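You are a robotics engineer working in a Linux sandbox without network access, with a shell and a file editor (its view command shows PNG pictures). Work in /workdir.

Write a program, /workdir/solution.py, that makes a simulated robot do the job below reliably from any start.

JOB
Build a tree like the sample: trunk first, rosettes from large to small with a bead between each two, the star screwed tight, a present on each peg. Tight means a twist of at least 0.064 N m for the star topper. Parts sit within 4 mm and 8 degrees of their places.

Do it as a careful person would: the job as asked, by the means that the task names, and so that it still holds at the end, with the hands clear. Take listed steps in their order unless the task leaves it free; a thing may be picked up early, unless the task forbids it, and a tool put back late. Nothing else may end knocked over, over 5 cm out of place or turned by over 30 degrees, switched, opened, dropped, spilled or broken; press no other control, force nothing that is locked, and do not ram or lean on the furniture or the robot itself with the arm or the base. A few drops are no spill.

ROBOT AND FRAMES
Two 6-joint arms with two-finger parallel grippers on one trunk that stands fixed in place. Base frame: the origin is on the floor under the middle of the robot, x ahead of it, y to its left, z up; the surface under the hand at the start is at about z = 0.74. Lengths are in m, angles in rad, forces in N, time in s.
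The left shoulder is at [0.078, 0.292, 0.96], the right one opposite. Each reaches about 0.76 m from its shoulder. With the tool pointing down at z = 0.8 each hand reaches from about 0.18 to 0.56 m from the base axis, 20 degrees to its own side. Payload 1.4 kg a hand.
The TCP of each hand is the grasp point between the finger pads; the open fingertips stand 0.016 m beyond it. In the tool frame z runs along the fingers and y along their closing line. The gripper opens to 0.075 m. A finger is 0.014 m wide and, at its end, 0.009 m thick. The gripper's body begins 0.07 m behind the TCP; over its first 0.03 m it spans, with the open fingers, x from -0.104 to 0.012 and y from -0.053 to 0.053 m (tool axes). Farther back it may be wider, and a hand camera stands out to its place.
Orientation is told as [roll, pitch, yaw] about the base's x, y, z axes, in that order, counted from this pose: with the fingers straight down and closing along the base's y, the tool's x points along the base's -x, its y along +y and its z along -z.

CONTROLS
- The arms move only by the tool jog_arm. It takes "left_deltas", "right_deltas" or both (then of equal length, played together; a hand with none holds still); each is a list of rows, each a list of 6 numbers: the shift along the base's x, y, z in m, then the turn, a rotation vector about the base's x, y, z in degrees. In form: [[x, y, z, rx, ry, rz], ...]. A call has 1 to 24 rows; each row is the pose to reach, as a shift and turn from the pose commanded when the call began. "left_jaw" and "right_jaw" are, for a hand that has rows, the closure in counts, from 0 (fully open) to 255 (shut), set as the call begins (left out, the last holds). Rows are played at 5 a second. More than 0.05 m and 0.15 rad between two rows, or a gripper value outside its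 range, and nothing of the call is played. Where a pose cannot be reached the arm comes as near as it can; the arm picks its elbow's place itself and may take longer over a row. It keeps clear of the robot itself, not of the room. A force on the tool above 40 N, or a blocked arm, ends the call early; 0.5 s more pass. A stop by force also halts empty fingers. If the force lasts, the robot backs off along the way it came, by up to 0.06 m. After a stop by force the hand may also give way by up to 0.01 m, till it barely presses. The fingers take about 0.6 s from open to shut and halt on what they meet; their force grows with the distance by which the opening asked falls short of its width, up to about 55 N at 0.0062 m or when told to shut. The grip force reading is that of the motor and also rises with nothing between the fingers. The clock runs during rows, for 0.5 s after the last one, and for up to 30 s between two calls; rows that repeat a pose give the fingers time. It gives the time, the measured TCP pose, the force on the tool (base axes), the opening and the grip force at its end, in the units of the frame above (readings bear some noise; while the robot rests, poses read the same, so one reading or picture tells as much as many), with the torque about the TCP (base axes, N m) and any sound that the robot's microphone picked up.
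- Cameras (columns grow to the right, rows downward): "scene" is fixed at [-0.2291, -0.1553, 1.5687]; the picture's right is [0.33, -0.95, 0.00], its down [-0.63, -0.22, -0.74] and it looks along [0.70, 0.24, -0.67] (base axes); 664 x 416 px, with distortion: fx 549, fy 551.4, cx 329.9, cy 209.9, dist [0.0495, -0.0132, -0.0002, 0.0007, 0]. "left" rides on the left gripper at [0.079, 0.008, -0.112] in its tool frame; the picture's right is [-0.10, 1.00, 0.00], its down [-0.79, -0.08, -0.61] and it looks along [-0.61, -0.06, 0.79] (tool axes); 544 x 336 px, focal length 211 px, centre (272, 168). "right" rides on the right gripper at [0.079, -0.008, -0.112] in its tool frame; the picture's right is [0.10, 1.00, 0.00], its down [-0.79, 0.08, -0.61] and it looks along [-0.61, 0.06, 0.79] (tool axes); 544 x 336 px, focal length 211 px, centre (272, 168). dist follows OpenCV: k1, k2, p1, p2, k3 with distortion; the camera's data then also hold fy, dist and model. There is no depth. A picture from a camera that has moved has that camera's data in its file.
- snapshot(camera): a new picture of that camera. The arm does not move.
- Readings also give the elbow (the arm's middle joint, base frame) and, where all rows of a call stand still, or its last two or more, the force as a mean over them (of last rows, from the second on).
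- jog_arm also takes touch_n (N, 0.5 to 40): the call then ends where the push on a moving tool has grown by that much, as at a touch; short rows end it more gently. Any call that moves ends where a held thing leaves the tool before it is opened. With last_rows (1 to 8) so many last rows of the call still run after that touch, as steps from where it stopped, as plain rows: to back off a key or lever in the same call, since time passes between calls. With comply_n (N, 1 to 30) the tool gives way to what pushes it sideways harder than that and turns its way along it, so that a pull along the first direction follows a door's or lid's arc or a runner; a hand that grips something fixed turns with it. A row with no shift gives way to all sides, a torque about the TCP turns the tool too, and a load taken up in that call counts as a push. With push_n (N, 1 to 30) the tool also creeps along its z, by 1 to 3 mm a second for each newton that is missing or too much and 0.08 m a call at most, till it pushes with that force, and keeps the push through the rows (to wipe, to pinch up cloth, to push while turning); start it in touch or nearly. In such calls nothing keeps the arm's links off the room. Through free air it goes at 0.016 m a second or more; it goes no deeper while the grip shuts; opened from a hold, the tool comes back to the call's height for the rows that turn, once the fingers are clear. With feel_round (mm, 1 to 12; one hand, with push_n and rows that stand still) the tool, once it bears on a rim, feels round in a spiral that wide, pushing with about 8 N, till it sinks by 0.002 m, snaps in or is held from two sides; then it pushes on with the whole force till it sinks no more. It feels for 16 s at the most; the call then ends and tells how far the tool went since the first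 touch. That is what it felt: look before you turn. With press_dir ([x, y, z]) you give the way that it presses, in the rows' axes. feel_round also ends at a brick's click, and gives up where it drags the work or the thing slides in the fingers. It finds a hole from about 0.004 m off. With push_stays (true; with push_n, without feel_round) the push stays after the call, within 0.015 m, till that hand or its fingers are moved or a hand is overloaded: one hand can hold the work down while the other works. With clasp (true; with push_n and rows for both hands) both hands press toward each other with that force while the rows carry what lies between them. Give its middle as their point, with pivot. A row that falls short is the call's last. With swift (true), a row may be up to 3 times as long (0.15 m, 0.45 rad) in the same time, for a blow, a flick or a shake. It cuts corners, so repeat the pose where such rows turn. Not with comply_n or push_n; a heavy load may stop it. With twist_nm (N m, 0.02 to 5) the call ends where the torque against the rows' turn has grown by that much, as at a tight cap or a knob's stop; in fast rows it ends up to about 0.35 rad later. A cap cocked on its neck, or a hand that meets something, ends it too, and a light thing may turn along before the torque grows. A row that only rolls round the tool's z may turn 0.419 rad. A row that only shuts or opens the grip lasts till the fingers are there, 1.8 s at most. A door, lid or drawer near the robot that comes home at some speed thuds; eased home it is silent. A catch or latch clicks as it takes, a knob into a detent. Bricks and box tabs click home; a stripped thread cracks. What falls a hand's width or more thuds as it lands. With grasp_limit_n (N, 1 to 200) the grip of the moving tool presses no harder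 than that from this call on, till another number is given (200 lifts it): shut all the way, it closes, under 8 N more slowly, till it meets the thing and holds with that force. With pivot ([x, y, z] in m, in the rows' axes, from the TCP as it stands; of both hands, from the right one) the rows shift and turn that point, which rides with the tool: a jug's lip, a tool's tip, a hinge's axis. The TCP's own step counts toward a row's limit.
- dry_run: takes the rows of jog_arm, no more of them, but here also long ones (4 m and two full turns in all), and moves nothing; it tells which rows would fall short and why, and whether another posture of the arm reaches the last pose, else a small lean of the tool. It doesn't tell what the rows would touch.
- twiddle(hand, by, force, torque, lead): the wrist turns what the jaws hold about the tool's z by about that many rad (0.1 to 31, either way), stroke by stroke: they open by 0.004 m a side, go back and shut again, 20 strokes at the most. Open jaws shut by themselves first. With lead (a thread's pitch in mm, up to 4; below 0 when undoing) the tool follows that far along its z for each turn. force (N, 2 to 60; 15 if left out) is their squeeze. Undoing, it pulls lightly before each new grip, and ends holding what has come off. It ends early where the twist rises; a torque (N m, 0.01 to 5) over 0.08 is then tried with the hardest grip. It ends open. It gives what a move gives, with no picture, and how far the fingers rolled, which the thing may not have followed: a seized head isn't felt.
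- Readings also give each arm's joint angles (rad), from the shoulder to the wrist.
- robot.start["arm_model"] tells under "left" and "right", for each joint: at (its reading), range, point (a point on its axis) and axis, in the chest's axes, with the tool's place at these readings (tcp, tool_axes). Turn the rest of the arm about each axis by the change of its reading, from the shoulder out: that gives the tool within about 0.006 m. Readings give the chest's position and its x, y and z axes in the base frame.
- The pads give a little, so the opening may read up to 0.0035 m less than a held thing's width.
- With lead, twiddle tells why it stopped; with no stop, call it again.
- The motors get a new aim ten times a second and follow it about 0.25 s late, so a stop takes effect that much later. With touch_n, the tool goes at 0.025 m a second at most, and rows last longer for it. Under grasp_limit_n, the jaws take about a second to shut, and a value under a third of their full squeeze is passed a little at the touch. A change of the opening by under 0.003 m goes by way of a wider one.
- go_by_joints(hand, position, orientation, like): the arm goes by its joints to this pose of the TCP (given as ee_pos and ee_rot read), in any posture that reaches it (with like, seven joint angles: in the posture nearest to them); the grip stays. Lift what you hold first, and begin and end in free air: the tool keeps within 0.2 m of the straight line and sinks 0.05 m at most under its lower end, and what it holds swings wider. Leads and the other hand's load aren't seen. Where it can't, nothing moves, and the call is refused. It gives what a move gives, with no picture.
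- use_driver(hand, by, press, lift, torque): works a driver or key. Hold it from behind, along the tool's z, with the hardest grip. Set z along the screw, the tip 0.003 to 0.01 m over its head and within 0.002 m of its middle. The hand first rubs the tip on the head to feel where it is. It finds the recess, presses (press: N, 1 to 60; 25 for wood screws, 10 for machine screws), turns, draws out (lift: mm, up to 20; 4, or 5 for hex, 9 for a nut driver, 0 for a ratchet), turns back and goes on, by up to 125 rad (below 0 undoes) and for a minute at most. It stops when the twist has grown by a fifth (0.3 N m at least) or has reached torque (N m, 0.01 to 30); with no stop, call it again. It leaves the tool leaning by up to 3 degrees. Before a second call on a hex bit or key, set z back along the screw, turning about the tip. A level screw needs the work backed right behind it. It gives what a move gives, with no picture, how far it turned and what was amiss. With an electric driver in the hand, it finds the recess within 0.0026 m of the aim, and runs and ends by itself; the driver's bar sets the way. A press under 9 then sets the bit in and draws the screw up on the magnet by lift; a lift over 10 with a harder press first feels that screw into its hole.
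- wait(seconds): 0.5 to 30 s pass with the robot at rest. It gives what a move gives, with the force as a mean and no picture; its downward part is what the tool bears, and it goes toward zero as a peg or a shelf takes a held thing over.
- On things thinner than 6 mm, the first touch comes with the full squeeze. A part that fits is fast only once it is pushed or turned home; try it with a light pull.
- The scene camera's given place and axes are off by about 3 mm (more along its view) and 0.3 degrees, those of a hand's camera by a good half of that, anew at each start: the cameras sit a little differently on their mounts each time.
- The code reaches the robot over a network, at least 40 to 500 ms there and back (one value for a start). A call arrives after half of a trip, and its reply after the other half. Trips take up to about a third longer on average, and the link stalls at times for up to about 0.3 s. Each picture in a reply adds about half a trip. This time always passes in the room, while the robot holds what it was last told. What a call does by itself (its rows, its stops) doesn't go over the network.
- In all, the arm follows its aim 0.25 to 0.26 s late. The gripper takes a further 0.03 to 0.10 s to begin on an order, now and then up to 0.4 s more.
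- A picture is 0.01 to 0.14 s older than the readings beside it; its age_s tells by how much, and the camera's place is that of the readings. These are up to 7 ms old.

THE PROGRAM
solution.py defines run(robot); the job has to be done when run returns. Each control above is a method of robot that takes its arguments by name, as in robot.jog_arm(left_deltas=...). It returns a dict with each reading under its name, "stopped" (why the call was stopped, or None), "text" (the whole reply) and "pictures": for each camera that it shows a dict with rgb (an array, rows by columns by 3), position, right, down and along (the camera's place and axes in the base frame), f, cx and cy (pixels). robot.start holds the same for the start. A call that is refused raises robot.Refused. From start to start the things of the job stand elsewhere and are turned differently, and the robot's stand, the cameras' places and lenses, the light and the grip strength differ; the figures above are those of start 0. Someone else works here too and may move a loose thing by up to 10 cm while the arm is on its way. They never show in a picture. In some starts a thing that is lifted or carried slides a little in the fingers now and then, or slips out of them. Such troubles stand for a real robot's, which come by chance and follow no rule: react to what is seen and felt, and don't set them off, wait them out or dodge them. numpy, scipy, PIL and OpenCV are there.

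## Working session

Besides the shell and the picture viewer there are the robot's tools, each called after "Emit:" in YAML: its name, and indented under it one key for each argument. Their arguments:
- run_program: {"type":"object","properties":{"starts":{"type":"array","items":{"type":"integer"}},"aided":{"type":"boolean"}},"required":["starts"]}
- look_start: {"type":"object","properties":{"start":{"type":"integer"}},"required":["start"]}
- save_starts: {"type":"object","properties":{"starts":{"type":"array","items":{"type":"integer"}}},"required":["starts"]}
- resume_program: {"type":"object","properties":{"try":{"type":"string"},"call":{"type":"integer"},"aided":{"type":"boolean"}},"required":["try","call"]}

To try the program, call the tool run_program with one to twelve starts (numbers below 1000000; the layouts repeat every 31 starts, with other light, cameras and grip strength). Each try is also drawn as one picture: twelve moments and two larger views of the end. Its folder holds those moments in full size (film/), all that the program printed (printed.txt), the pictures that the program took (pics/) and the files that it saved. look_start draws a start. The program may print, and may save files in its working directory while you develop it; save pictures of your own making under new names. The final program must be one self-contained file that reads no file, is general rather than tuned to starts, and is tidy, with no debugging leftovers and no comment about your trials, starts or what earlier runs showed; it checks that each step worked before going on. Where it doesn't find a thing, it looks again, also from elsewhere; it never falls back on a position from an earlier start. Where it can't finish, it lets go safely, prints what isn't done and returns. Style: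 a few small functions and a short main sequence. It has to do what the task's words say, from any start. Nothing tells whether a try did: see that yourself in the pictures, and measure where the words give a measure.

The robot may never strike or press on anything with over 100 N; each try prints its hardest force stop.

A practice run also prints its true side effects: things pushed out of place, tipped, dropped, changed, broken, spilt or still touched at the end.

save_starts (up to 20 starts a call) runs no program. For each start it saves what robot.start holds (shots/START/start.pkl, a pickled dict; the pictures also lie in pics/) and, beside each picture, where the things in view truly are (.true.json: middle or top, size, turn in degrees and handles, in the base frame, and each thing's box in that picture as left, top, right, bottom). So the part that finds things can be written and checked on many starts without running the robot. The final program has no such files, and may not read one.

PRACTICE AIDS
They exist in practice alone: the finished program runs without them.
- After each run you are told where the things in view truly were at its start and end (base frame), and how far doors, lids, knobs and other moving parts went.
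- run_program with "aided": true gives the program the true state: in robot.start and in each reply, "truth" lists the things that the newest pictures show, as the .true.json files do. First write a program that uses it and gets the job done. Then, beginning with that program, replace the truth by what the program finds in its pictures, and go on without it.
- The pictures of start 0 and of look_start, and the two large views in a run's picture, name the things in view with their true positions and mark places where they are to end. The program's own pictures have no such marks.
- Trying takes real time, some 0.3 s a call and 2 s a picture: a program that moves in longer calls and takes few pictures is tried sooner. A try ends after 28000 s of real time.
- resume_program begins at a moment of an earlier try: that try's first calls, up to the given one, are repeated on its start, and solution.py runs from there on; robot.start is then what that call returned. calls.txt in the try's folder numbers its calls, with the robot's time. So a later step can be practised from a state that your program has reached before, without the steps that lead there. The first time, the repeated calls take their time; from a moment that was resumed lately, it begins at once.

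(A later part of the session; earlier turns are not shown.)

```bash
cd /workdir; sed -n 1,330p src/p5_job.py
```

```text
MOST_LEAN, LEAST_GAP, TWIST = 7, -0.003, 0.12
# Where the left hand looks from (x, y, z, yaw, tilt): over the whole table, and closer, counted from the stand.
OVERVIEWS = ((.27, .15, 1.04, -5, 8), (.34, .17, 1.06, -15, 33), (.32, .36, 1.05, 8, 22))
CLOSER_VIEWS = ((-.06, .17, .97, -25, 22), (-.12, .33, .97, 0, 15), (-.3, .24, 1.0, 0, 0))
TAPS = np.array([(-0.5, 0), (-1.5, 0), (-1, 1.5), (-1, -1.5), (0.7, 0), (-2.5, 0)]) / 1000


@dataclass
class Grasp:
    side: str
    thing: Thing
    yaw: float
    tilt: float
    width: float
    gap: float = -1.0
    merit: float = -1.0

    @property
    def opening(self):
        return min(self.width + (0.045 if self.thing.kind == "star" else 0.022), FULL_OPENING)

    def pose(self, foot=None):
        foot = self.thing.pose.p if foot is None else foot
        corner = foot + UP * GRIP_HEIGHTS[self.thing.kind] + GRIP_DEPTH * heading(self.yaw)
        return Pose.aimed(corner, self.yaw, self.tilt, PAD_CORNER)

    def hover(self):
        rise = self.thing.height - GRIP_HEIGHTS[self.thing.kind] + 0.014
        return self.pose().shifted(UP * rise - 0.015 * heading(self.yaw))


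@dataclass
class Hold:
    """A part in a hand; `grip` is its pose in the tool's axes, `place` the part as it is to end."""
    side: str
    thing: Thing
    grip: Pose
    width: float
    taken_at: float
    lean: float = 0.0
    place: Thing = None

    @property
    def tilt(self):
        return np.degrees(np.arctan2(-self.grip.R[0, 2], -self.grip.R[2, 2]))

    @property
    def shape(self):
        return SHAPES["star's foot" if self.thing.kind == "star" else self.thing.kind]

    def tool_for(self, foot, yaw, tilt=None):
        """The tool's pose that puts the part's foot there; with a tilt, the part has turned upright between the pads."""
        if tilt is None:
            return Pose.aimed(foot, yaw, self.tilt + self.lean, self.grip.p)
        pads = UP * (GRIP_HEIGHTS[self.thing.kind] + 0.005)
        return Pose.aimed(foot + pads, yaw, tilt, self.grip.world(pads))

    def spheres(self):
        thing, rim = self.thing, self.thing.radius - 0.01
        if thing.kind == "rosette":
            spheres = [(*(rim * heading(angle) + UP * 0.008), 0.011) for angle in range(0, 360, 20)]
        else:
            spheres = [(0, 0, z, thing.radius) for z in (thing.radius * 0.8, thing.height - thing.radius * 0.8)]
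        return np.array([(*self.grip.world(np.array(sphere[:3])), sphere[3]) for sphere in spheres])


class Job:
    def __init__(self, robot):
        self.hands, self.bench = Hands(robot), Bench()
        self.arms = self.hands.calibrations
        self.hold = self.unsure = None

    def holds(self, side):
        return self.hold is not None and self.hold.side == side

    # Getting about

    def space(self, side, opening=None, things=None, alone=False):
        columns = self.bench.columns(self.bench.things() if things is None else things)
        load = self.hold.spheres() if self.holds(side) else None
        return Space(self.arms[side], columns, self.hands.opening(side) if opening is None else opening, load,
                     None if alone else self.hands.spheres(OTHER[side]))

    def go(self, side, goal, opening=None):
        way = self.space(side, opening).route(self.hands.pose(side), goal)
        if way is None and not self.holds(OTHER[side]):
            self.park(OTHER[side], detour=False)
            way = self.space(side, opening).route(self.hands.pose(side), goal)
        if way is None:
            raise Trouble(f"the {side} arm has no free way")
        self.hands.move(side, *[pose for via in way[:-1] for pose in (via, via)], goal, opening=opening)
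        self.hands.rest(side)
        self.hands.trust_reading(side, 0.6)

    def side_pose(self, side, x, y, z, yaw, tilt, origin=np.zeros(3)):
        """A pose given for the left hand, mirrored for the right one and kept off the robot and the wall."""
        point = np.array([max(origin[0] + x, 0.27), min(origin[1] + y * OUTWARD[side], self.bench.wall - 0.11), z])
        return Pose.aimed(point, yaw * OUTWARD[side], tilt)

    def park(self, side, detour=True):
        goal = self.side_pose(side, 0.35, 0.38, 1.11, 15, 43)
        if detour:
            self.go(side, goal)
        else:
            self.hands.move(side, *self.space(side).route(self.hands.pose(side), goal) or [])

    def make_room(self, side, *poses, margin=0.03):
        """Parks the other arm if it is near any of these poses."""
        if any(self.space(side).gap(pose) < min(margin, self.space(side, alone=True).gap(pose)) for pose in poses):
            self.park(OTHER[side])

    def looks(self, views, inward, origin=np.zeros(3)):
        """A picture from each of these views that each hand can get to."""
        for (x, y, *rest), side in itertools.product(views, SIDES):
            goal = self.side_pose(side, x, y - inward, *rest, origin)
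            if self.space(side, FULL_OPENING, alone=True).gap(goal) > 0.01:
                self.make_room(side, goal, margin=0.005)
                self.go(side, goal, FULL_OPENING)
                yield self.hands.snap(side)

    def survey(self, inward=0.0):
        """Maps the table from both hands and the scene camera, and looks closer if a part is missing."""
        pictures = [*self.looks(OVERVIEWS, inward), self.hands.snap("scene")]
        if not self.bench.stand and not self.bench.calibrate(self.hands.calibrations, pictures):
            raise Trouble("the stand is not to be seen")
        self.bench.update(pictures)
        if not self.bench.all_found():
            self.bench.update([*pictures, *self.looks(CLOSER_VIEWS, inward, self.bench.stand.p)])

    # Taking and leaving parts

    def tilt_at_rod(self, side, kind):
        """The least tilt with which a hand brings a part over the rod."""
        corner = self.bench.stand.p + UP * (GRIP_HEIGHTS[kind] + HOVER + 0.01)
        return next((tilt for tilt in range(20, 90)
                     if self.arms[side].room(Pose.aimed(corner, radial(side, corner), tilt, PAD_CORNER)) > 0.014), 90)

    def grasps(self, thing, side, things, to_rod):
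        """Ways for one hand to take a part among these things, each with its merit."""
        outward = radial(side, thing.pose.p)
        headings = [(outward + off, 2 * RADII[thing.kind], abs(off) * 2e-5) for off in sorted(range(-90, 91, 10), key=abs)]
        if thing.kind == "star":
            plate = bearing(thing.pose.R[:, 0])
            headings = [(plate + quarter + off, 0.048 if quarter % 180 else 0.010,
                         abs(off) * 1e-4 + (0.005 if quarter % 180 else 0))
                        for quarter in range(0, 360, 90) for off in (-16, -8, 0, 8, 16)]
        columns = self.bench.columns([other for other in things if other is not thing])
        needed = self.tilt_at_rod(side, thing.kind) if to_rod else 0
        for tilt in (47, 44, 50, 40, 53, 35, 56, 30, 59, 25):
            lean = max(needed - tilt, 0)
            for yaw, width, cost in headings if lean <= MOST_LEAN else []:
                grasp = Grasp(side, thing, yaw, tilt, width)
                space = Space(self.arms[side], columns, grasp.opening)
                grasp.gap = min(space.gap(grasp.pose()), space.gap(grasp.hover()))
                ease = np.interp(self.arms[side].room(grasp.pose()), (0, 0.015, 0.03, 0.08), (-0.015, -0.005, -0.002, 0))
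                grasp.merit = min(grasp.gap, 0.012) + ease - cost - abs(tilt - 46) * 1e-4 - 0.001 * lean
                yield grasp

    def best_grasp(self, candidates, sides=SIDES, things=None, to_rod=False):
        things = self.bench.things() if things is None else things
        grasps = (grasp for thing in candidates for side in sides for grasp in self.grasps(thing, side, things, to_rod))
        return max(grasps, key=lambda grasp: grasp.merit, default=None)

    def in_reach(self, thing, things, sides=SIDES, gap=0.004):
        return any(grasp.gap > gap for side in sides for grasp in self.grasps(thing, side, things, thing.kind != "present"))

    def look_poses(self, grasp):
        """A pose from which the hand's camera looks down on the part, and the hover pose."""
        hover, foot, space = grasp.hover(), grasp.thing.pose.p, self.space(grasp.side, grasp.opening)
        highs = [hover.turned(hover.R[:, 1] * np.radians(angle), foot).shifted(UP * up - heading(grasp.yaw) * back)
                 for angle, up, back in itertools.product((22, 14, 7, 0), (.02, .04, .06), (.01, .03, .05, -.01))]
        return max(highs, key=lambda high: min(space.gap(high), 0.01, space.arm.room(high) / 2)), hover

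    def close_look(self, grasp):
        """The part's pose as the hand's camera finds it on the way to its hover pose, or None."""
        side, thing, pictures = grasp.side, grasp.thing, []
        for pose in self.look_poses(grasp):
            self.go(side, pose, grasp.opening)
            pictures.append(self.hands.snap(side))
            if locate(pictures[-1], SHAPES[thing.kind], thing.pose, 0.025).support < 0.25:
                return None
        pose = thing.kind == "star" and star_pose(pictures, thing.pose.p, radius=0.02) or thing.pose
        return find_standing(pictures, SHAPES[thing.kind], pose)

    def pick(self, candidates, sides=SIDES, to_rod=False):
        for _ in range(3):
            grasp = self.best_grasp(candidates, sides, to_rod=to_rod)
            if grasp is None or grasp.gap < LEAST_GAP:
                raise Trouble("the part is not to be seen" if grasp is None else "no hand can get at the part")
            side, thing, planned = grasp.side, grasp.thing, grasp.thing.pose
            self.make_room(side, grasp.hover(), grasp.pose())
            seen = self.close_look(grasp)
            if seen is None:
                raise Trouble(f"the {thing.kind} is not where it was")
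            thing.pose = Pose(at_height(seen.p, TABLE), seen.R)
            turned = abs(wrap(bearing(seen.R[:, 0]) - bearing(planned.R[:, 0]), 180))
            if np.linalg.norm(seen.p - planned.p) < 0.01 and turned < 12:
                return self.take(grasp, seen)
            candidates = [thing]
        raise Trouble("the part does not stay put")

    def take(self, grasp, seen):
        side, thing, goal = grasp.side, grasp.thing, grasp.pose(seen.p)
        above = goal.shifted(UP * 0.006)
        self.hands.move(side, goal.shifted(UP * 0.018), above, step=0.012)
        self.hands.trust_reading(side, 0.7)
        self.hands.move(side, goal, step=0.003)
        self.hands.settle(side, goal, (0.002, 0.0012))
        width = self.hands.set_fingers(side, 0, GRIP_FORCE)
        tool = self.hands.pose(side)
        if not -0.006 < width - grasp.width < 0.004:
            self.hands.set_fingers(side, grasp.opening)
            self.hands.move(side, grasp.hover())
            raise Trouble(f"the fingers closed to {width * 1000:.0f} mm on the {thing.kind}")
        plate = tool.yaw + (90 if grasp.width > 0.04 else 0)
        foot = tool.local(seen.p) * [1, 0, 1]
        self.hold = Hold(side, thing, Pose(foot, Pose.upright(seen.p, plate).seen_from(tool).R), width, grasp.yaw)
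        self.bench.loose.remove(thing)
        lifted = goal.shifted(UP * 0.03)
        self.hands.move(side, above, lifted if self.arms[side].room(lifted) > 0.015 else grasp.hover(), step=0.015)

    def part_from(self):
        """Notes that the part has left the hand; if it had a place to go to, it may be there."""
        self.hold, self.unsure = None, self.hold.place
        if self.unsure:
            self.bench.placed.append(self.unsure)

    def let_go(self, up=0.012, back=0.025):
        """Opens the fingers and draws the hand this far clear of the part."""
        side, thing, width = self.hold.side, self.hold.thing, self.hold.width
        self.part_from()
        self.hands.set_fingers(side, min(width + (0.04 if thing.kind == "star" else 0.014), FULL_OPENING))
        here = self.hands.aim(side)
        self.hands.play(side, [here.shifted(UP * up - heading(here.yaw) * (RADII[thing.kind] + back))], step=0.015)

    def find_grip(self):
        """Sees through the hand's own camera how the part lies in the fingers now; returns the picture, or None."""
        hold, picture = self.hold, self.hands.snap(self.hold.side)
        fit = locate(picture, hold.shape, picture.tool.carrying(hold.grip), 0.014, behind="dark")
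        if fit.support < 0.4:
            return None
        hold.grip = Pose(picture.tool.local(fit.pose.p), hold.grip.R)
        return picture

    def free_spot(self, takers):
        """A place and heading to stand the held part, where one of `takers` can get it with the tree built."""
        side, thing, others = self.hold.side, self.hold.thing, self.bench.loose
        later, columns = [*others, *self.bench.whole_tree()], self.bench.columns(self.bench.things())
        hull = cv2.convexHull(self.bench.table.astype(np.float32))
        spots = [np.array([x, y, TABLE]) for x in np.arange(0.3, 0.7, 0.02) for y in np.arange(-0.5, 0.5, 0.02)
                 if cv2.pointPolygonTest(hull, (x, y), True) > 0]
        room = gaps_to_columns(np.c_[spots, np.full(len(spots), thing.radius)], self.bench.columns(later))
        needed = filter(None, (self.best_grasp([other], to_rod=other.kind != "present") for other in others))
        lanes = [self.arms[grasp.side].spheres(grasp.pose(), grasp.opening) for grasp in needed]
        for margin, k in itertools.product((0.008, 0.004, 0.001), np.argsort(-room)[:np.sum(room > 0.015)]):
            trial = Thing(thing.kind, Pose.upright(spots[k]), thing.radius)
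            column = np.array([[*spots[k][:2], thing.radius, TABLE + thing.height]])
            if any(gaps_to_columns(lane, column).min() < margin for lane in lanes):
                continue
            for yaw in radial(side, spots[k]) + np.array([0, -20, 20, -40, 40, -60, 60]):
                leave = Grasp(side, trial, yaw, self.hold.tilt, self.hold.width)
                space = Space(self.arms[side], columns, leave.opening)
                if (min(space.gap(leave.pose()), space.gap(leave.hover())) > margin and space.arm.room(leave.hover()) > 0.015
                        and self.in_reach(trial, later, takers, margin)):
                    return spots[k], yaw
        raise Trouble("there is no free place on the table")

    def set_down(self, spot, yaw):
        hold = self.hold
        hold.lean, hold.place = 0.0, None
        goal = hold.tool_for(spot, yaw)
        over = max(goal.shifted(UP * 0.04), goal.shifted(UP * 0.025 - 0.015 * heading(yaw)),
                   key=lambda pose: min(self.arms[hold.side].room(pose), 0.015))
        self.make_room(hold.side, goal, over)
        self.go(hold.side, over)
        self.find_grip()
        self.hands.move(hold.side, *(hold.tool_for(spot + UP * up, yaw) for up in (0.01, -0.002)), step=0.008)
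        hold.thing.pose = Pose.upright(spot, bearing(self.hands.pose(hold.side).carrying(hold.grip).R[:, 0]))
        self.bench.loose.append(hold.thing)
        self.let_go(up=hold.thing.height - GRIP_HEIGHTS[hold.thing.kind] + 0.014, back=0)

    def put_back(self):
        self.set_down(self.hold.thing.pose.p, self.hold.taken_at)

    # Fitting parts onto the rod and the pegs

    def watch(self, side, point, elevations):
        """Brings one hand's camera to where it sees a point from beside the other hand."""
        space, worker = self.space(side, FULL_OPENING), self.hands.pose(OTHER[side])
        if self.hold:
            load = self.hold.spheres()
            space.other_arm = np.vstack([space.other_arm, np.c_[worker.world(load[:, :3]), load[:, 3]]])
        views = []
        for off, distance, elevation in itertools.product(range(-40, 41, 10), (.25, .28, .31), elevations):
            yaw = radial(side, point) + off
            camera = point + distance * (UP * np.tan(np.radians(elevation)) - heading(yaw))
            pose = Pose.aimed(camera, yaw, 60 - elevation, CAMERA)
            sight = np.c_[np.linspace(camera, point, 30)[10:-3], np.zeros(17)]
            views.append((min(space.gap(pose), 0.025) + np.clip(gaps_to_columns(sight, space.columns).min(), 0, 0.012)
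                          + 0.02 * abs(np.sin(np.radians(yaw - worker.yaw))) - 0.02 * distance - abs(off) * 3e-5, pose))
        pose = max(views, key=lambda view: view[0])[1]
        if np.linalg.norm(pose.p - self.hands.pose(side).p) > 0.012 or self.hands.opening(side) < 0.07:
            self.go(side, pose, FULL_OPENING)

    def offset_from(self, pin, shape):
        """The held part's foot as seen from the top of a pin by both hands' cameras; None if they don't show both."""
        hold, own = self.hold, self.find_grip()
        if own is None:
            return None
        part, other = own.tool.carrying(hold.grip), self.hands.snap(OTHER[hold.side])
        foot = locate(other, hold.shape, part, 0.012, 0.005, "dark")
        tops = [locate(picture, shape, pin, 0.012, 0.004, "green", lean=0.015) for picture in (own, other)]
        if min(foot.support, *(top.support for top in tops)) < 0.3:
            return None
        near, far = (unit(cross(top.pose.p - picture.pose.p, UP)) for top, picture in zip(tops, (own, other)))
        rise, apart = unit(cross(far, pin.p - other.pose.p)), foot.pose.p - tops[1].pose.p
        return np.linalg.solve([near, far, rise], [near @ (part.p - tops[0].pose.p), far @ apart, rise @ apart])

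    def foot(self):
        return self.hands.pose(self.hold.side).world(self.hold.grip.p)

    def line_up(self, pin, shape, yaw):
        """Brings the held part just over a pin; returns the pin's top as the carrying arm reckons it."""
        hold, top = self.hold, None
        for tries in range(1, 5):
            offset = self.offset_from(pin, shape)
            top = None if offset is None else self.foot() - offset
            if offset is not None and np.linalg.norm(offset[:2]) < 0.003:
```

```bash
cd /workdir; sed -n 331,620p src/p5_job.py; cat dev/debug.py dev/mk.sh dev/sum.sh
```

```text
                break
            over = pin.p + UP * (HOVER + 0.004 * tries) if top is None else top + UP * HOVER
            self.hands.move(hold.side, hold.tool_for(over, yaw), step=0.005)
            self.hands.trust_reading(hold.side, 0.6)
        if top is None:
            raise Trouble(f"the cameras do not show the {hold.thing.kind} over its pin")
        goal = hold.tool_for(top + UP * 0.004, yaw)
        self.hands.move(hold.side, goal, step=0.004)
        self.hands.settle(hold.side, goal, (0.0007, 0.003), hold.grip.p)
        return top

    def sink(self, top, yaw, depth):
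        """Lowers the part onto a pin, lifting it and trying a little aside where it catches; True once it is that deep."""
        hold, way = self.hold, []
        for ahead, aside in TAPS:
            spot, level = top + ahead * heading(yaw) + aside * heading(yaw + 90), self.foot()[2]
            way = [at_height(spot, level + 0.004)] * 2 if way else []
            while True:
                way.append(at_height(spot, level - 0.008))
                self.hands.move(hold.side, *(hold.tool_for(point, yaw) for point in way), step=0.003)
                if self.foot()[2] < top[2] - depth:
                    return True
                if self.foot()[2] > level - 0.002:
                    break
                way, level = [], self.foot()[2]
        return False

    def enter(self, pin, shape, yaw, depth):
        """Lines the held part up and sinks it onto a pin, looking anew where it won't go; returns the pin's top."""
        for _ in range(3):
            top = self.line_up(pin, shape, yaw)
            if self.sink(top, yaw, depth):
                return top
            self.hands.move(self.hold.side, self.hold.tool_for(top + UP * HOVER, yaw), step=0.004)
            self.hands.trust_reading(self.hold.side, 0.6)
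        raise Trouble(f"the {self.hold.thing.kind} does not go onto its pin")

    def onto_rod(self, depth):
        """Carries the held part to the rod and sinks it that deep; returns the rod's tip and the hand's heading."""
        hold, tip = self.hold, self.bench.stand.p
        yaw, hold.place = radial(hold.side, tip), self.bench.whole_tree()[len(self.bench.tree)]
        hold.lean = np.clip(self.tilt_at_rod(hold.side, hold.thing.kind) - hold.tilt, 0, MOST_LEAN + 2)
        over = hold.tool_for(tip + UP * HOVER, yaw)
        self.make_room(hold.side, over)
        self.go(hold.side, over.shifted(UP * 0.012))
        self.hands.move(hold.side, over, step=0.006)
        self.watch(OTHER[hold.side], tip + UP * 0.01, [4])
        return self.enter(self.bench.stand, bare_rod(self.bench.stack_top), yaw, depth), yaw

    def thread(self):
        """Slips the held part onto the rod and guides it down onto the stack."""
        hold, seat = self.hold, self.bench.stack_top
        tip, yaw = self.onto_rod(min(0.02, ROD_TOP - seat - 0.008))
        tilts = (hold.tilt + hold.lean, max(hold.tilt + hold.lean, 59 if ROD_TOP - seat > 0.085 else 0))
        space = self.space(hold.side, hold.width + 0.014, alone=True)
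        space.load, start = None, self.foot()[2]
        way = [hold.tool_for(at_height(tip, z), yaw, np.interp(start - z, (0, 0.05), tilts))
               for z in np.arange(seat + 0.003 + tip[2] - ROD_TOP, start, 0.008)[::-1]]
        way = way[:7] + list(itertools.takewhile(lambda pose: space.gap(pose) > 0.001, way[7:]))
        self.make_room(hold.side, *way, margin=0.005)
        self.hands.play(hold.side, way)
        self.let_go()
        self.check_seat(hold.side, at_height(tip, seat + tip[2] - ROD_TOP))

    def shows_seated(self, side, foot):
        """True if this hand's camera finds the unsure part standing there."""
        self.hands.rest(side)
        shape = SHAPES["star's foot" if self.unsure.kind == "star" else self.unsure.kind]
        fit = locate(self.hands.snap(side), shape, Pose.upright(foot), 0.012)
        return fit.support > 0.3 and np.linalg.norm(fit.pose.p - foot) < 0.008

    def check_seat(self, side, foot):
        if not self.shows_seated(side, foot):
            raise Trouble(f"the {self.unsure.kind} does not show in its place")
        self.unsure = None

    def settle_doubt(self):
        """Looks with each hand whether the unsure part is in its place, and strikes it off if not."""
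        part = self.unsure
        for side in sorted(SIDES, key=lambda side: np.linalg.norm(part.middle - arm_base(side))):
            self.park(OTHER[side])
            self.watch(side, part.middle, [4] if part.middle[2] > 0.9 else [15, 22, 30])
            if self.shows_seated(side, part.pose.p):
                break
        else:
            self.bench.placed.remove(part)
        self.unsure = None

    def peg_heading(self, side, peg):
        """The heading from which the hand has most room at a peg."""
        hold, space = self.hold, self.space(side, self.hold.width + 0.014, alone=True)
        space.load, seat, outward = None, at_height(peg.p, DECK), radial(side, peg.p)
        return max(outward + np.arange(-90, 91, 5), key=lambda yaw: -abs(yaw - outward) * 5e-5 + min(
            0.012, *(space.gap(hold.tool_for(seat + shift, yaw)) for shift in (0, UP * 0.025, UP * 0.012 - heading(yaw) * 0.04))))

    def fit_on_peg(self):
        """Sets the held present onto the peg on its arm's side."""
        hold, peg = self.hold, self.bench.peg(self.hold.side)
        yaw = self.peg_heading(hold.side, peg)
        hold.place = Thing("present", Pose.upright(at_height(peg.p, DECK)), RADII["present"])
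        over = hold.tool_for(peg.p + UP * HOVER + 0.004 * unit(at_height(peg.p - self.bench.stand.p, 0)), yaw)
        self.make_room(hold.side, over)
        self.go(hold.side, over.shifted(UP * 0.02))
        self.hands.move(hold.side, over, step=0.006)
        self.watch(OTHER[hold.side], peg.p + UP * 0.005, [15, 22, 30])
        top = self.enter(peg, SHAPES["peg"], yaw, 0.006)
        seat = at_height(self.foot(), top[2] - PEG_HEIGHT)
        self.hands.move(hold.side, hold.tool_for(seat - UP * 0.004, yaw), step=0.003)
        self.let_go()
        self.check_seat(hold.side, seat)

    # The star

    def swing(self, side, axis, degrees, drift=np.zeros(3), **options):
        """Turns the hand about an upright axis, which shifts by `drift` in a quarter turn."""
        start, angles = self.hands.aim(side), np.linspace(0, degrees, int(abs(degrees) / 6) + 2)[1:]
        way = (start.turned(UP * np.radians(angle), axis).shifted(drift * abs(angle) / 90) for angle in angles)
        return self.hands.play(side, itertools.takewhile(lambda pose: self.arms[side].room(pose) > 0.012, way), **options)

    def start_star(self):
        """Sets the held star onto the thread and gives it its first turn."""
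        hold = self.hold
        self.onto_rod(0.003)
        axis, yaw = self.foot(), self.hands.aim(hold.side).yaw
        self.hands.move(hold.side, hold.tool_for(axis - UP * 0.003, yaw))
        self.park(OTHER[hold.side])
        self.swing(hold.side, axis, -45)
        plate = bearing(self.hands.pose(hold.side).carrying(hold.grip).R[:, 0])
        hold.place.pose = Pose.upright(at_height(self.bench.stand.p, ROD_TOP - 0.007), plate)
        self.let_go(up=0.03, back=0.005)

    def at_star(self, side, foot, yaw, clear=0.0):
        """The pose that grips the star on the rod from this heading, or stands that far clear of it."""
        centre, widest = foot + UP * 0.049, radial(side, foot) + 55
        tilt = next((tilt for tilt in (70, 80) if self.arms[side].room(Pose.aimed(centre, widest, tilt)) > 0.02), 88)
        return Pose.aimed(centre + clear * (UP - heading(yaw)), yaw, tilt)

    def find_star(self, side):
        """The foot of the star on the rod as this arm reckons it, seen from both ends of a stroke."""
        star, pictures = self.bench.tree[-1], []
        for off in (-45, 45):
            self.go(side, self.at_star(side, star.pose.p, radial(side, star.pose.p) + off, 0.035), FULL_OPENING)
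            pictures.append(self.hands.snap(side))
        fits = [locate(picture, SHAPES["star"], star.pose, 0.015, 0.008) for picture in pictures]
        if min(fit.support for fit in fits) < 0.3:
            raise Trouble("the star does not show on the rod")
        return triangulate(pictures, [fit.pose.p for fit in fits], star.pose.p[2])

    def stroke(self, side, foot, drift):
        """Takes the star anew and gives it a quarter turn.

        Returns whether the twist stopped it, and how far the rod held the hand off its way."""
        star, middle = self.bench.tree[-1], radial(side, foot)
        yaw = middle + 10 + wrap(bearing(star.pose.R[:, 0]) - middle - 10, 90)
        goal = self.at_star(side, foot, yaw)
        clear = [self.at_star(side, foot, angle, 0.03) for angle in np.linspace(self.hands.aim(side).yaw, yaw, 4)]
        self.hands.move(side, *clear, clear[-1], goal.shifted(UP * 0.008), goal, angle=0.145)
        self.hands.settle(side, goal, (0.0015, 0.002), np.zeros(3))
        width = self.hands.set_fingers(side, 0, GRIP_FORCE)
        stop = self.swing(side, foot, middle - 45 - yaw, drift, twist_nm=TWIST) if width > 0.005 else None
        end = self.hands.pose(side)
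        strain = at_height(end.p - self.hands.aim(side).p, 0)
        self.hands.set_fingers(side, FULL_OPENING)
        self.hands.move(side, self.at_star(side, foot, end.yaw, 0.03), step=0.015)
        if width <= 0.005:
            raise Trouble("the fingers did not meet the star")
        star.pose = Pose.upright(star.pose.p, end.yaw + (90 if width > 0.03 else 0))
        return stop is not None and "torque" in stop, strain

    def screw_star(self):
        """Turns the star down till strokes in a row end on the twist; it takes more of them to believe an early end.

        The stand is loose and walks under a sideways push, so each stroke gives way to the strain of the last."""
        if len(self.bench.tree) < len(TREE):
            self.fetch("star")
            self.start_star()
        self.unsure = self.bench.tree[-1]
        side = min(SIDES, key=lambda side: np.linalg.norm(self.bench.stand.p - arm_base(side)))
        self.park(OTHER[side])
        drift, strain, stops = np.zeros(3), np.zeros(3), 0
        for count in range(40):
            if count % 9 == 0 or np.linalg.norm(strain) > 0.0035:
                foot = self.find_star(side)
            stopped, strain = self.stroke(side, foot, drift)
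            drift, stops = drift + 0.7 * strain, stops + 1 if stopped else 0
            if stops >= (2 if count > 20 else 3):
                self.unsure = None
                return
        raise Trouble("the star turns without getting tight")

    # The steps of the job

    def parts(self, kind, radius=None):
        return [thing for thing in self.bench.loose if thing.matches(kind, radius)]

    def fetch(self, kind, radius=None):
        if not self.hold:
            self.pick(self.parts(kind, radius), to_rod=True)

    def gets_hidden(self, thing):
        """True for a part that can be had now, but not once the tree has grown."""
        if self.in_reach(thing, self.bench.tree_before(thing)):
            return False
        now, later = (self.best_grasp([thing], things=things).gap for things in (None, self.bench.tree_before(thing)))
        return now > max(later + 0.001, LEAST_GAP) and later < 0.004

    def bring_forward(self):
        for _ in range(3):
            hidden = list(filter(self.gets_hidden, self.bench.loose))
            if not hidden:
                return
            self.pick(hidden)
            self.set_down(*self.free_spot(SIDES))

    def stack(self, level):
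        """Puts the part of this level onto the rod, unless it is there."""
        if len(self.bench.tree) > level:
            return
        if self.hold and not self.hold.place:
            self.put_back()
        if not self.hold:
            self.bring_forward()
        self.fetch(*TREE[level])
        self.thread()

    def pick_present(self, sides):
        """Takes a present with the hand on its peg's side if that is easy, else with any hand."""
        presents = sorted(self.parts("present"), key=lambda thing: -thing.pose.p[1])
        pairs = zip(presents, sides) if len(presents) == len(sides) else itertools.product(presents, sides)
        grasp = max((self.best_grasp([thing], [side]) for thing, side in pairs), key=lambda g: g.merit, default=None)
        self.pick(*(([grasp.thing], [grasp.side]) if grasp and grasp.merit > 0.001 else (presents, SIDES)))

    def give_present(self, count):
        """Brings the presents on the pegs up to this count, passing one across the table if need be."""
        sides = self.bench.free_pegs()
        if len(SIDES) - len(sides) >= count:
            return
        if not self.hold:
            self.pick_present(sides)
        if self.hold.side not in sides:
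            present = self.hold.thing
            self.set_down(*self.free_spot(sides))
            self.pick([present], sides)
        self.fit_on_peg()

    def recover(self, count):
        """Gets back to a known state after the `count`-th trouble of a step."""
        if self.hold and self.hands.opening(self.hold.side) < self.hold.width - 0.005:
            self.part_from()
        if self.hold and count % 2:
            return
        if self.hold:
            self.put_back()
        self.survey(0.02 * (count % 3))
        if self.unsure:
            self.settle_doubt()

    def attempt(self, step):
        for count in range(7):
            try:
                if count:
                    self.recover(count)
                step()
                return True
            except Trouble as trouble:
                print(f"Trouble: {trouble}.")
        return False

    def withdraw(self):
        if self.hold:
            self.put_back()
        for side in SIDES:
            self.park(side)


def run(robot):
    job = Job(robot)
    steps = [("finding the work", job.survey),
             *((f"the {kind} ({radius * 2000:.0f} mm)", functools.partial(job.stack, level))
               for level, (kind, radius) in enumerate(TREE[:-1])),
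             ("screwing the star tight", job.screw_star), ("finding the pegs", job.survey),
             ("the first present", functools.partial(job.give_present, 1)),
             ("the second present", functools.partial(job.give_present, 2))]
    while steps and job.attempt(steps[0][1]):
        del steps[0]
    job.attempt(job.withdraw)
    print("Not done: " + ", ".join(name for name, _ in steps) if steps else "The tree is built.")


# ---------------- development only ----------------
import pickle, time, traceback
np.set_printoptions(precision=1, suppress=True, linewidth=200)
_LOG = open("log.txt", "w"); _PICS = []; _FITS = []; _J = []
def _log(*a):
    t = _J[0].hands.state["time"] if _J else 0
    print("%6.1f" % t, *a, file=_LOG); _LOG.flush()
def print_both(*a):
    _log("PRINT", *a); __import__("builtins").print(*a)
_print = print
def print(*a, **k):
    if k: return _print(*a, **k)
    _log("PRINT", *a); _print(*a)
def _wrap(owner, name, after=None, before=None):
    f = getattr(owner, name) if not isinstance(owner, dict) else owner[name]
    def g(*a, **k):
        if before: before(*a, **k)
        r = f(*a, **k)
        if after: after(r, *a, **k)
        return r
    if isinstance(owner, dict): owner[name] = g
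    else: setattr(owner, name, g)
def _mm(v): return (np.asarray(v) * 1e3).round(1).tolist()
_wrap(Job, "__init__", lambda r, s, *a: _J.append(s))
class _Spy:
    def __init__(s, robot): s.r = robot; s.start = robot.start; s.n = 0; s.Refused = robot.Refused; s.truth = None
    def __getattr__(s, name):
        def call(**k):
            r = getattr(s.r, name)(**k); s.n += 1
            if name == "snapshot": s.last = r; s.truth = r.get("truth")
            if r.get("stopped") or r.get("heard") or any("reach" in x for x in r): _log("CALL", s.n, name, "stopped:", r.get("stopped"), "heard:", r.get("heard"), [x for x in r if "reach" in x])
            return r
        return call
def _snapped(p, s, name):
    p.n = len(_PICS)
    _PICS.append(dict(name=name, data=s.robot.last["pictures"][name], pose=(p.pose.p, p.pose.R), truth=s.robot.truth, call=s.robot.n,
                      state={a: b for a, b in s.state.items() if a not in ("pictures", "truth", "text")}))
_wrap(Hands, "snap", _snapped)
def _located(fit, picture, shape, pose, *a, **k):
    if hasattr(picture, "n"):
        _FITS.append(dict(n=picture.n, shape=(shape.colours, shape.pieces, shape.shown), start=(pose.p, pose.R), fit=(fit.pose.p, fit.pose.R), support=fit.support))
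        _log("   locate #%d" % picture.n, picture.name, shape.colours[-1], "sup %.2f" % fit.support, _mm(fit.pose.p - pose.p))
_wrap(globals(), "locate", _located)
def _lag(s, side): return _mm(s.read(side).p - s.told[side].p)
_wrap(Hands, "play", lambda r, s, side, poses, **k: _log("      play", s.robot.n, side[0], "at", _mm(s.pose(side).world(PAD_CORNER)), "yt %.0f %.0f" % (s.pose(side).yaw, s.pose(side).tilt), "lag", _lag(s, side), "w %.1f" % (s.opening(side) * 1e3), "F", s.state[side + "_wrist_force"], "Tz", s.state[side + "_wrist_torque"][2], r or ""))
_wrap(Job, "take", lambda r, s, g, seen: _log("took; width %.1f" % (s.hold.width * 1e3), "foot-corner", _mm(g.pose().R @ (s.hold.grip.p - PAD_CORNER))),
      lambda s, g, seen: _log("TAKE", g.thing.kind, "r%.0f" % (g.thing.radius * 1e3), g.side, "yaw%+.0f tilt %d gap %.0f" % (wrap(g.yaw - radial(g.side, seen.p)), g.tilt, g.gap * 1e3), _mm(seen.p), "call", s.hands.robot.n))
_wrap(Job, "offset_from", lambda r, s, *a, **k: _log("offset NONE") if r is None else _log("offset", _mm(r), "top-pin", _mm(s.foot() - r - a[0].p)))
_wrap(Job, "find_star", lambda r, s, side: _log("FOUND STAR", side, _mm(r - s.bench.stand.p)))
_wrap(Job, "find_grip", lambda r, s: _log("grip", s.hold.thing.kind, r is not None, "%.2f" % _FITS[-1]["support"], _mm(_FITS[-1]["fit"][0] - _FITS[-1]["start"][0])))
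_Z = []
def _sunk(r, s, top, *a, **k):
    _log("sink", s.hold.thing.kind, r, "lean %.0f" % s.hold.lean, "z:", " ".join("%.0f" % ((z - top[2]) * 1e3) for z in _Z))
_wrap(Job, "sink", _sunk, lambda *a, **k: _Z.clear())
_wrap(Hands, "move", lambda *a, **k: _Z.append(_J[0].foot()[2]) if _J[0].hold else None)
_wrap(Job, "set_down", lambda r, s, *a: _log("SET DOWN at", _mm(s.bench.loose[-1].pose.p)))
_wrap(Job, "shows_seated", lambda r, s, *a: _log("seat", s.unsure.kind, r, "sup %.2f" % _FITS[-1]["support"], _mm(_FITS[-1]["fit"][0] - _FITS[-1]["start"][0])))
_wrap(Job, "survey", lambda r, s, *a, **k: _log("SURVEY", len(_PICS), s.bench.all_found(), _mm(s.bench.stand.p), "yaw %.1f" % bearing(s.bench.stand.R[:, 0]), [(t.kind[:2], round(t.radius * 1e3), *np.round(t.pose.p[:2] * 1e3).astype(int).tolist()) for t in s.bench.loose]))
_wrap(Job, "stroke", lambda r, s, *a: _log("stroke", r[0], "plate %.0f" % bearing(s.bench.tree[-1].pose.R[:, 0]), "w %.0f" % (_W[0] * 1e3), "Tz", _W[1], "strain", _mm(r[1][:2]), "drift", _mm(a[2][:2]), [(t["name"][:4], t["centre"], t["yaw"], t["tilt"]) for t in s.hands.state.get("truth", []) if t["name"] in ("star topper", "tree stand")]))
_W = [0, 0]
def _swung(r, s, side, *a, **k): _W[:] = s.hands.opening(side), s.hands.state[side + "_wrist_torque"][2]
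_wrap(Job, "swing", _swung)
_run = run
def run(robot):
    try:
        _run(_Spy(robot))
    except Exception:
        _log(traceback.format_exc()); _print(traceback.format_exc()[-600:])
    finally:
        cal = {n: c.values for n, c in _J[0].hands.calibrations.items()}
        pickle.dump((_PICS, _FITS, cal), open("debug.pkl", "wb"))
#!/bin/bash
# dev/mk.sh [extra files]: builds solution.py with the debug wrapper; "dev/mk.sh final" builds the clean one
cd /workdir
if [ "$1" = final ]; then cat src/p*.py > solution.py; else cat src/p*.py "$@" dev/debug.py > solution.py; fi
python -m py_compile solution.py && wc -l solution.py
#!/bin/bash
# sum.sh RUN : compact summary of all starts of a run
cd /workdir
for d in runs/$1_start*; do echo "== $d"
grep "sink" $d/log.txt | awk '{n=NF-7; printf "%s%s%d%s ", substr($3,1,2), ($4=="True"?"":"!"), n, ($6>0?"L"$6:"")}'; echo
grep " seat" $d/log.txt | awk '{ if ($6<0.6) printf "seat %s %s %s%s%s | ", substr($3,1,2),$6,$7,$8,$9}'
grep -c "stroke" $d/log.txt | tr '\n' ' '; grep "stroke" $d/log.txt | tail -3 | awk '{printf "%s w%s Tz%s | ", $3,$7,$9}'; echo
grep "CALL" $d/log.txt | grep -v "torque grew" | sed 's/jog_arm stopped://; s/; the commanded.*one//; s/None heard//' | cut -c1-140 | head -6; done
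```

```bash
cd /workdir; cat dev/g5.py dev/p2.py dev/x1.py dev/an.py; cat /tmp/ed.py; cat dev/sim.py | head -120
```

```text
from p2 import *
J=mk(5); B=J.bench; print('stand',B.stand.p,bearing(B.stand.R[:,0]),'sample',B.sample)
for t in B.loose: print(t.kind,t.radius,t.pose.p[:2],[round(np.linalg.norm((t.pose.p-arm_base(s))[:2]),3) for s in SIDES])
for t in [t for t in B.loose if t.kind=='present']:
  for side in SIDES:
    for tilt in (35,45,50,55,60,65,70):
        g=Grasp(side,t,radial(side,t.pose.p),tilt,.028); sp=Space(J.arms[side],B.columns([x for x in B.loose if x is not t]),g.opening)
        P=g.pose(); j,ax,room=J.arms[side].posture(P); S=arm_spheres(j,ax,P,g.opening)
        print(t.pose.p[:2],side,tilt,'room %.1f'%(room*1e3),'table %.0f'%(((S[12:,2]-S[12:,3]).min()-TABLE)*1e3),'cols %.0f'%(gaps_to_columns(S,sp.columns).min()*1e3))
import sys; sys.path.insert(0,'/workdir/dev')
from sim import *
def mk(n):
    T=layout(n); R=Fake(pickle.load(open(f'/workdir/shots/{n}/start.pkl','rb'))); J=Job(R); B=J.bench; R.job=J
    st=[t for t in T if t['name']=='tree stand'][0]; B.stand=Pose.upright(at_height(st['centre'],ROD_TOP),st['yaw'])
    sm=[t for t in T if t['name']=='sample tree']; B.sample=np.array(sm[0]['centre']) if sm else B.stand.p+[.33,0,0]
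    B.loose=[Thing(K[t['name']],Pose.upright(at_height(t['centre'],TABLE),t['yaw']),t['size'][0]/2) for t in T if t['name'] in K]
    B.table=np.array([B.stand.p[:2],*(t.pose.p[:2] for t in B.loose)]); return J
def f(g): return '-' if g is None else '%s%+.0f/%d g%.0f r%.0f'%(g.side[0],wrap(g.yaw-radial(g.side,g.thing.pose.p)),g.tilt,g.gap*1e3,posture(g.side,g.pose())[2]*1e3)
if __name__=='__main__':
  for n in map(int,sys.argv[1:]):
    J=mk(n); B=J.bench
    for t in B.loose:
        tr=t.kind!='present'
        a=J.best_grasp([t],to_rod=tr); b=J.best_grasp([t],things=[],to_rod=tr); c=J.best_grasp([t],things=B.tree_before(t),to_rod=tr); d=J.best_grasp([t])
        if min(x.gap if x else -1 for x in(a,b,c))<.004: print(n,t.kind,t.radius,t.pose.p[:2],'now',f(a),'| bare',f(b),'| tree',f(c),'| any',f(d))

CAL={'left': [-0.0068924989413110885, -0.002626383630279112, -0.0028653239685078116, 0.0009260857530044735, 0.025699032033257928, -0.03432930406091159, -0.001034238408479632, 0.0002822856637047221, 0.0028709393012568696, 0.0016862406982084284, -0.0007524334043437579, 0.005534500303404741, -0.005593087649057634, -0.0049722658147442825, -0.0014247175316990648], 'right': [0.0006459550612335104, 0.010110381117746927, -0.002496802136224368, -0.09352241733291614, -0.0025367133470674706, -0.029155425390521957, -0.002109431038836575, -0.0012076528259027297, 0.00035708360352934, -0.0006687482582133405, 0.00406981672101267, 0.003208227776142323, -0.00041995645495691494, 0.0065353217233796845, -0.0009377733808562188], 'scene': [-4.660771387819597e-19, 3.8066836270814883e-20, 1.9304969111942002e-19, -2.3214251569183508e-18, 4.046840218329945e-19, 1.1639466696533246e-18, -1.2803502035910438e-19, -3.496753002456632e-20, 2.060888914320088e-19, 0.00038822842974175516, 0.00020702350182211115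, 0.002253051361545273, -0.0006726439466667738, 0.0023696760605041536, -0.00024004133578351493]}
def run(robot):
    job=Job(robot); H=job.hands; B=job.bench; side='left'
    for n,v in CAL.items(): H.calibrations[n].set(np.array(v),[])
    H.told[side]=H.told[side].shifted(-np.array([1.8,0,-1.3])/1e3)
    B.stand=Pose.upright([.4481,.0198,ROD_TOP],95); B.sample=np.array([.8,0,0]); B.wall=.52
    B.placed=B.whole_tree(); star=B.placed[-1]; star.pose=Pose.upright(star.pose.p,-81)
    foot=B.stand.p+np.array([-1,-.3,-1.9])/1e3
    def tr(tag):
        T={t['name']:t for t in H.state['truth']}; P=H.pose(side)
        _log(tag,'tcp',_mm(P.p),'y%.0f'%P.yaw,'lag',_lag(H,side),'F',H.state['left_wrist_force'],'T',H.state['left_wrist_torque'],[(T[k]['centre'],T[k]['yaw'],T[k]['tilt']) for k in('tree stand','star topper') if k in T])
    H.snap('scene'); H.snap('left'); H.rest(side); tr('start'); _log([t for t in H.state['truth'] if t['name']=='star topper'])
    for count in range(1,7):
        f=foot-UP*count*.00025; middle=radial(side,f)
        yaw=middle+10+wrap(bearing(star.pose.R[:,0])-middle-10,90)
        goal=job.at_star(side,f,yaw)
        clear=[job.at_star(side,f,a,.03) for a in np.linspace(H.aim(side).yaw,yaw,4)]
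        H.move(side,*clear,clear[-1],goal.shifted(UP*.008),goal,angle=.145); H.settle(side,goal,(.0015,.002),np.zeros(3)); tr('ready')
        w=H.set_fingers(side,0,GRIP_FORCE); tr('grip %.0f'%(w*1e3))
        if w<.005: break
        n=1 if count in(1,4) else 6
        for k in range(n):
            job.swing(side,f,(middle-45-yaw)/n,twist_nm=TWIST); tr('  swing')
        H.set_fingers(side,FULL_OPENING); tr('open')
        star.pose=Pose.upright(star.pose.p,H.pose(side).yaw+(90 if w>.03 else 0))
"usage: an.py RUN n1 n2 ... : crops of the fits in these pictures"
import sys; sys.path.insert(0,'/workdir/dev')
from lib import *; setup(globals())
def load_run(run):
    P,F,cal=pickle.load(open(f'/workdir/runs/{run}/debug.pkl','rb'))[:3]
    return P,F,cal
def pic(P,n):
    d=P[n]; p=Picture(d['name'],d['data']); p.pose=Pose(*d['pose']); return p
def show(run,ns,sc=3,h=45,nc=5):
    P,F,cal=load_run(run); ims=[]
    for n in ns:
        p=pic(P,n); fs=[f for f in F if f['n']==n]
        if fs: ims.append(crop(p,[(Shape(*f['shape']),Pose(*f['fit'])) for f in fs],sc,h,f"#{n} "+' '.join('%.2f'%f['support'] for f in fs)))
        else: ims.append(cv2.resize(P[n]['data']['rgb'][::-1,::-1,::-1] if p.name!='scene' else P[n]['data']['rgb'][...,::-1],(2*h*sc,2*h*sc*336//544)))
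    tile(ims,min(nc,len(ims)))
if __name__=='__main__':
    show(sys.argv[1],[int(a) for a in sys.argv[2:]])
import re
def sub(f,a,b,n=1):
    s=open(f).read(); assert s.count(a)>=1,(f,a); assert n==0 or s.count(a)==n,(f,a,s.count(a)); open(f,'w').write(s.replace(a,b))
def between(f,a,b,new):
    s=open(f).read(); i=s.index(a); j=s.index(b,i) if b else len(s); open(f,'w').write(s[:i]+new+s[j:])
P1,P2,P3,P4,P5=['/workdir/src/'+n for n in('p1_geom.py','p2_pic.py','p3_map.py','p4_rig.py','p5_job.py')]
"offline kinematic run of the job on saved layouts (no pictures): checks planning and clearances"
import sys; sys.path.insert(0,'/workdir/dev')
from lib import *
from l2 import layout
import time
G=load(); globals().update(G); M=sys.modules['sol']
class Fake:
    Refused=RuntimeError
    def __init__(s,start): s.start={k:v for k,v in start.items() if k!='pictures'}; s.st=dict(s.start); s.t=0; s.job=None; s.worst={}; s.info={}; s.calls=0
    def jog_arm(s,**k):
        side='left' if 'left_deltas' in k else 'right'; rows=k[side+'_deltas']; J=s.job; told=J.hands.told[side]
        s.t+=len(rows)*.2+.8; s.calls+=1; s.st=dict(s.st,stopped=None)
        if side+'_jaw' in k:
            w=.075*(1-k[side+'_jaw']/255); s.st[side+'_gripper_width']=max(w,s.width) if w==0 else w
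        f=sys._getframe(2); names=[]
        while f: names.append(f.f_code.co_name); f=f.f_back
        name=[n for n in names if n not in('move','play','settle','rest','set_fingers','swing')][0]
        for r in rows:
            P=Pose(told.p+r[:3],turn(np.radians(r[3:]))@told.R)
            near=[t for t in J.bench.things() if not(np.linalg.norm(t.middle-P.p)<.045 and name in('take','let_go','set_down')) and not(t.kind=='star' and name in('stroke','start_star','screw_star'))]
            sp=J.space(side,things=near)
            if name not in('go','park'): sp.load=None
            if name in('thread','sink','let_go','check_seat','stroke','start_star','line_up','enter','screw_star'): sp.columns=sp.columns[sp.columns[:,2]!=.004]
            g=sp.gap(P)
            if g<s.worst.get(name,(1,))[0]: s.worst[name]=(g,len(J.bench.tree)); s.info[name]=(side,P.p.round(3).tolist(),round(P.yaw),round(P.tilt),names[3:6],'alone %.3f'%J.space(side,alone=True).gap(P))
        s.st[side+'_ee_pos']=P.p.tolist(); s.st[side+'_ee_rot']=Rotation.from_matrix(P.R@TOOL_DOWN.T).as_euler('xyz').tolist()
        if 'twist_nm' in k:
            s.strokes=getattr(s,'strokes',0)+1
            if s.strokes>4: s.st['stopped']='the torque grew'
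        return s.st
def simulate(n,verbose=False):
    T=layout(n); R=Fake(pickle.load(open(f'/workdir/shots/{n}/start.pkl','rb'))); notes=[]
    class J(Job):
        def __init__(s,r): super().__init__(r); R.job=s; s.hands.snap=lambda name:None; s.bench.update=lambda p:None; s.bench.calibrate=s.cal
        def cal(s,*a):
            st=[t for t in T if t['name']=='tree stand'][0]; B=s.bench; B.stand=Pose.upright(at_height(st['centre'],ROD_TOP),st['yaw'])
            sm=[t for t in T if t['name']=='sample tree']; B.sample=np.array(sm[0]['centre']) if sm else B.stand.p+[.33,0,0]
            B.loose=[Thing(K[t['name']],Pose.upright(at_height(t['centre'],TABLE),t['yaw']),t['size'][0]/2) for t in T if t['name'] in K]
            B.wall=B.stand.p[1]+WALL_FROM_STAND; B.table=np.array([B.stand.p[:2],*(t.pose.p[:2] for t in B.loose)]); return True
        def close_look(s,g,*a):
            for P in s.look_poses(g): s.go(g.side,P,g.opening)
            return g.thing.pose
        def take(s,g,seen):
            R.width=g.width
            if g.gap<.004 or verbose or posture(g.side,g.hover())[2]<.01: notes.append('%s:%s%+.0f/%d g%.0f r%.0f'%(g.thing.kind[:4],g.side[0],wrap(g.yaw-radial(g.side,seen.p)),g.tilt,g.gap*1e3,posture(g.side,g.hover())[2]*1e3))
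            return super().take(g,seen)
        def offset_from(s,pin,*a): return s.foot()-pin.p
        def find_grip(s): return True
        def shows_seated(s,*a): return True
        def set_down(s,*a):
            t=s.hold.thing; p=t.pose.p; super().set_down(*a); notes.append('MOVE@%d %s %s->%s'%(len(s.bench.tree),t.kind,p[:2].round(2),t.pose.p[:2].round(2)))
    M.locate=lambda p,sh,pose,*a,**k:Fit(pose,1.); M.triangulate=lambda ps,pts,l:pts[0]
    M.Job=J; out=[]; M.print=lambda *a:out.append(' '.join(map(str,a))[:70]); t0=time.time()
    try: M.run(R)
    except Exception:
        import traceback; out.append(traceback.format_exc()[-700:])
    print(n,'%.0fs cpu %.0f'%(R.t,time.time()-t0),[o for o in dict.fromkeys(out) if 'built' not in o],notes,{k:'%.0f@%d'%(v[0]*1e3,v[1])+str(R.info[k]) for k,v in R.worst.items() if v[0]<-.001},flush=True)
if __name__=='__main__':
    ns=[int(a) for a in sys.argv[1:]] or range(31)
    from multiprocessing import Pool
    with Pool(2) as p: p.map(simulate,ns,1)
```

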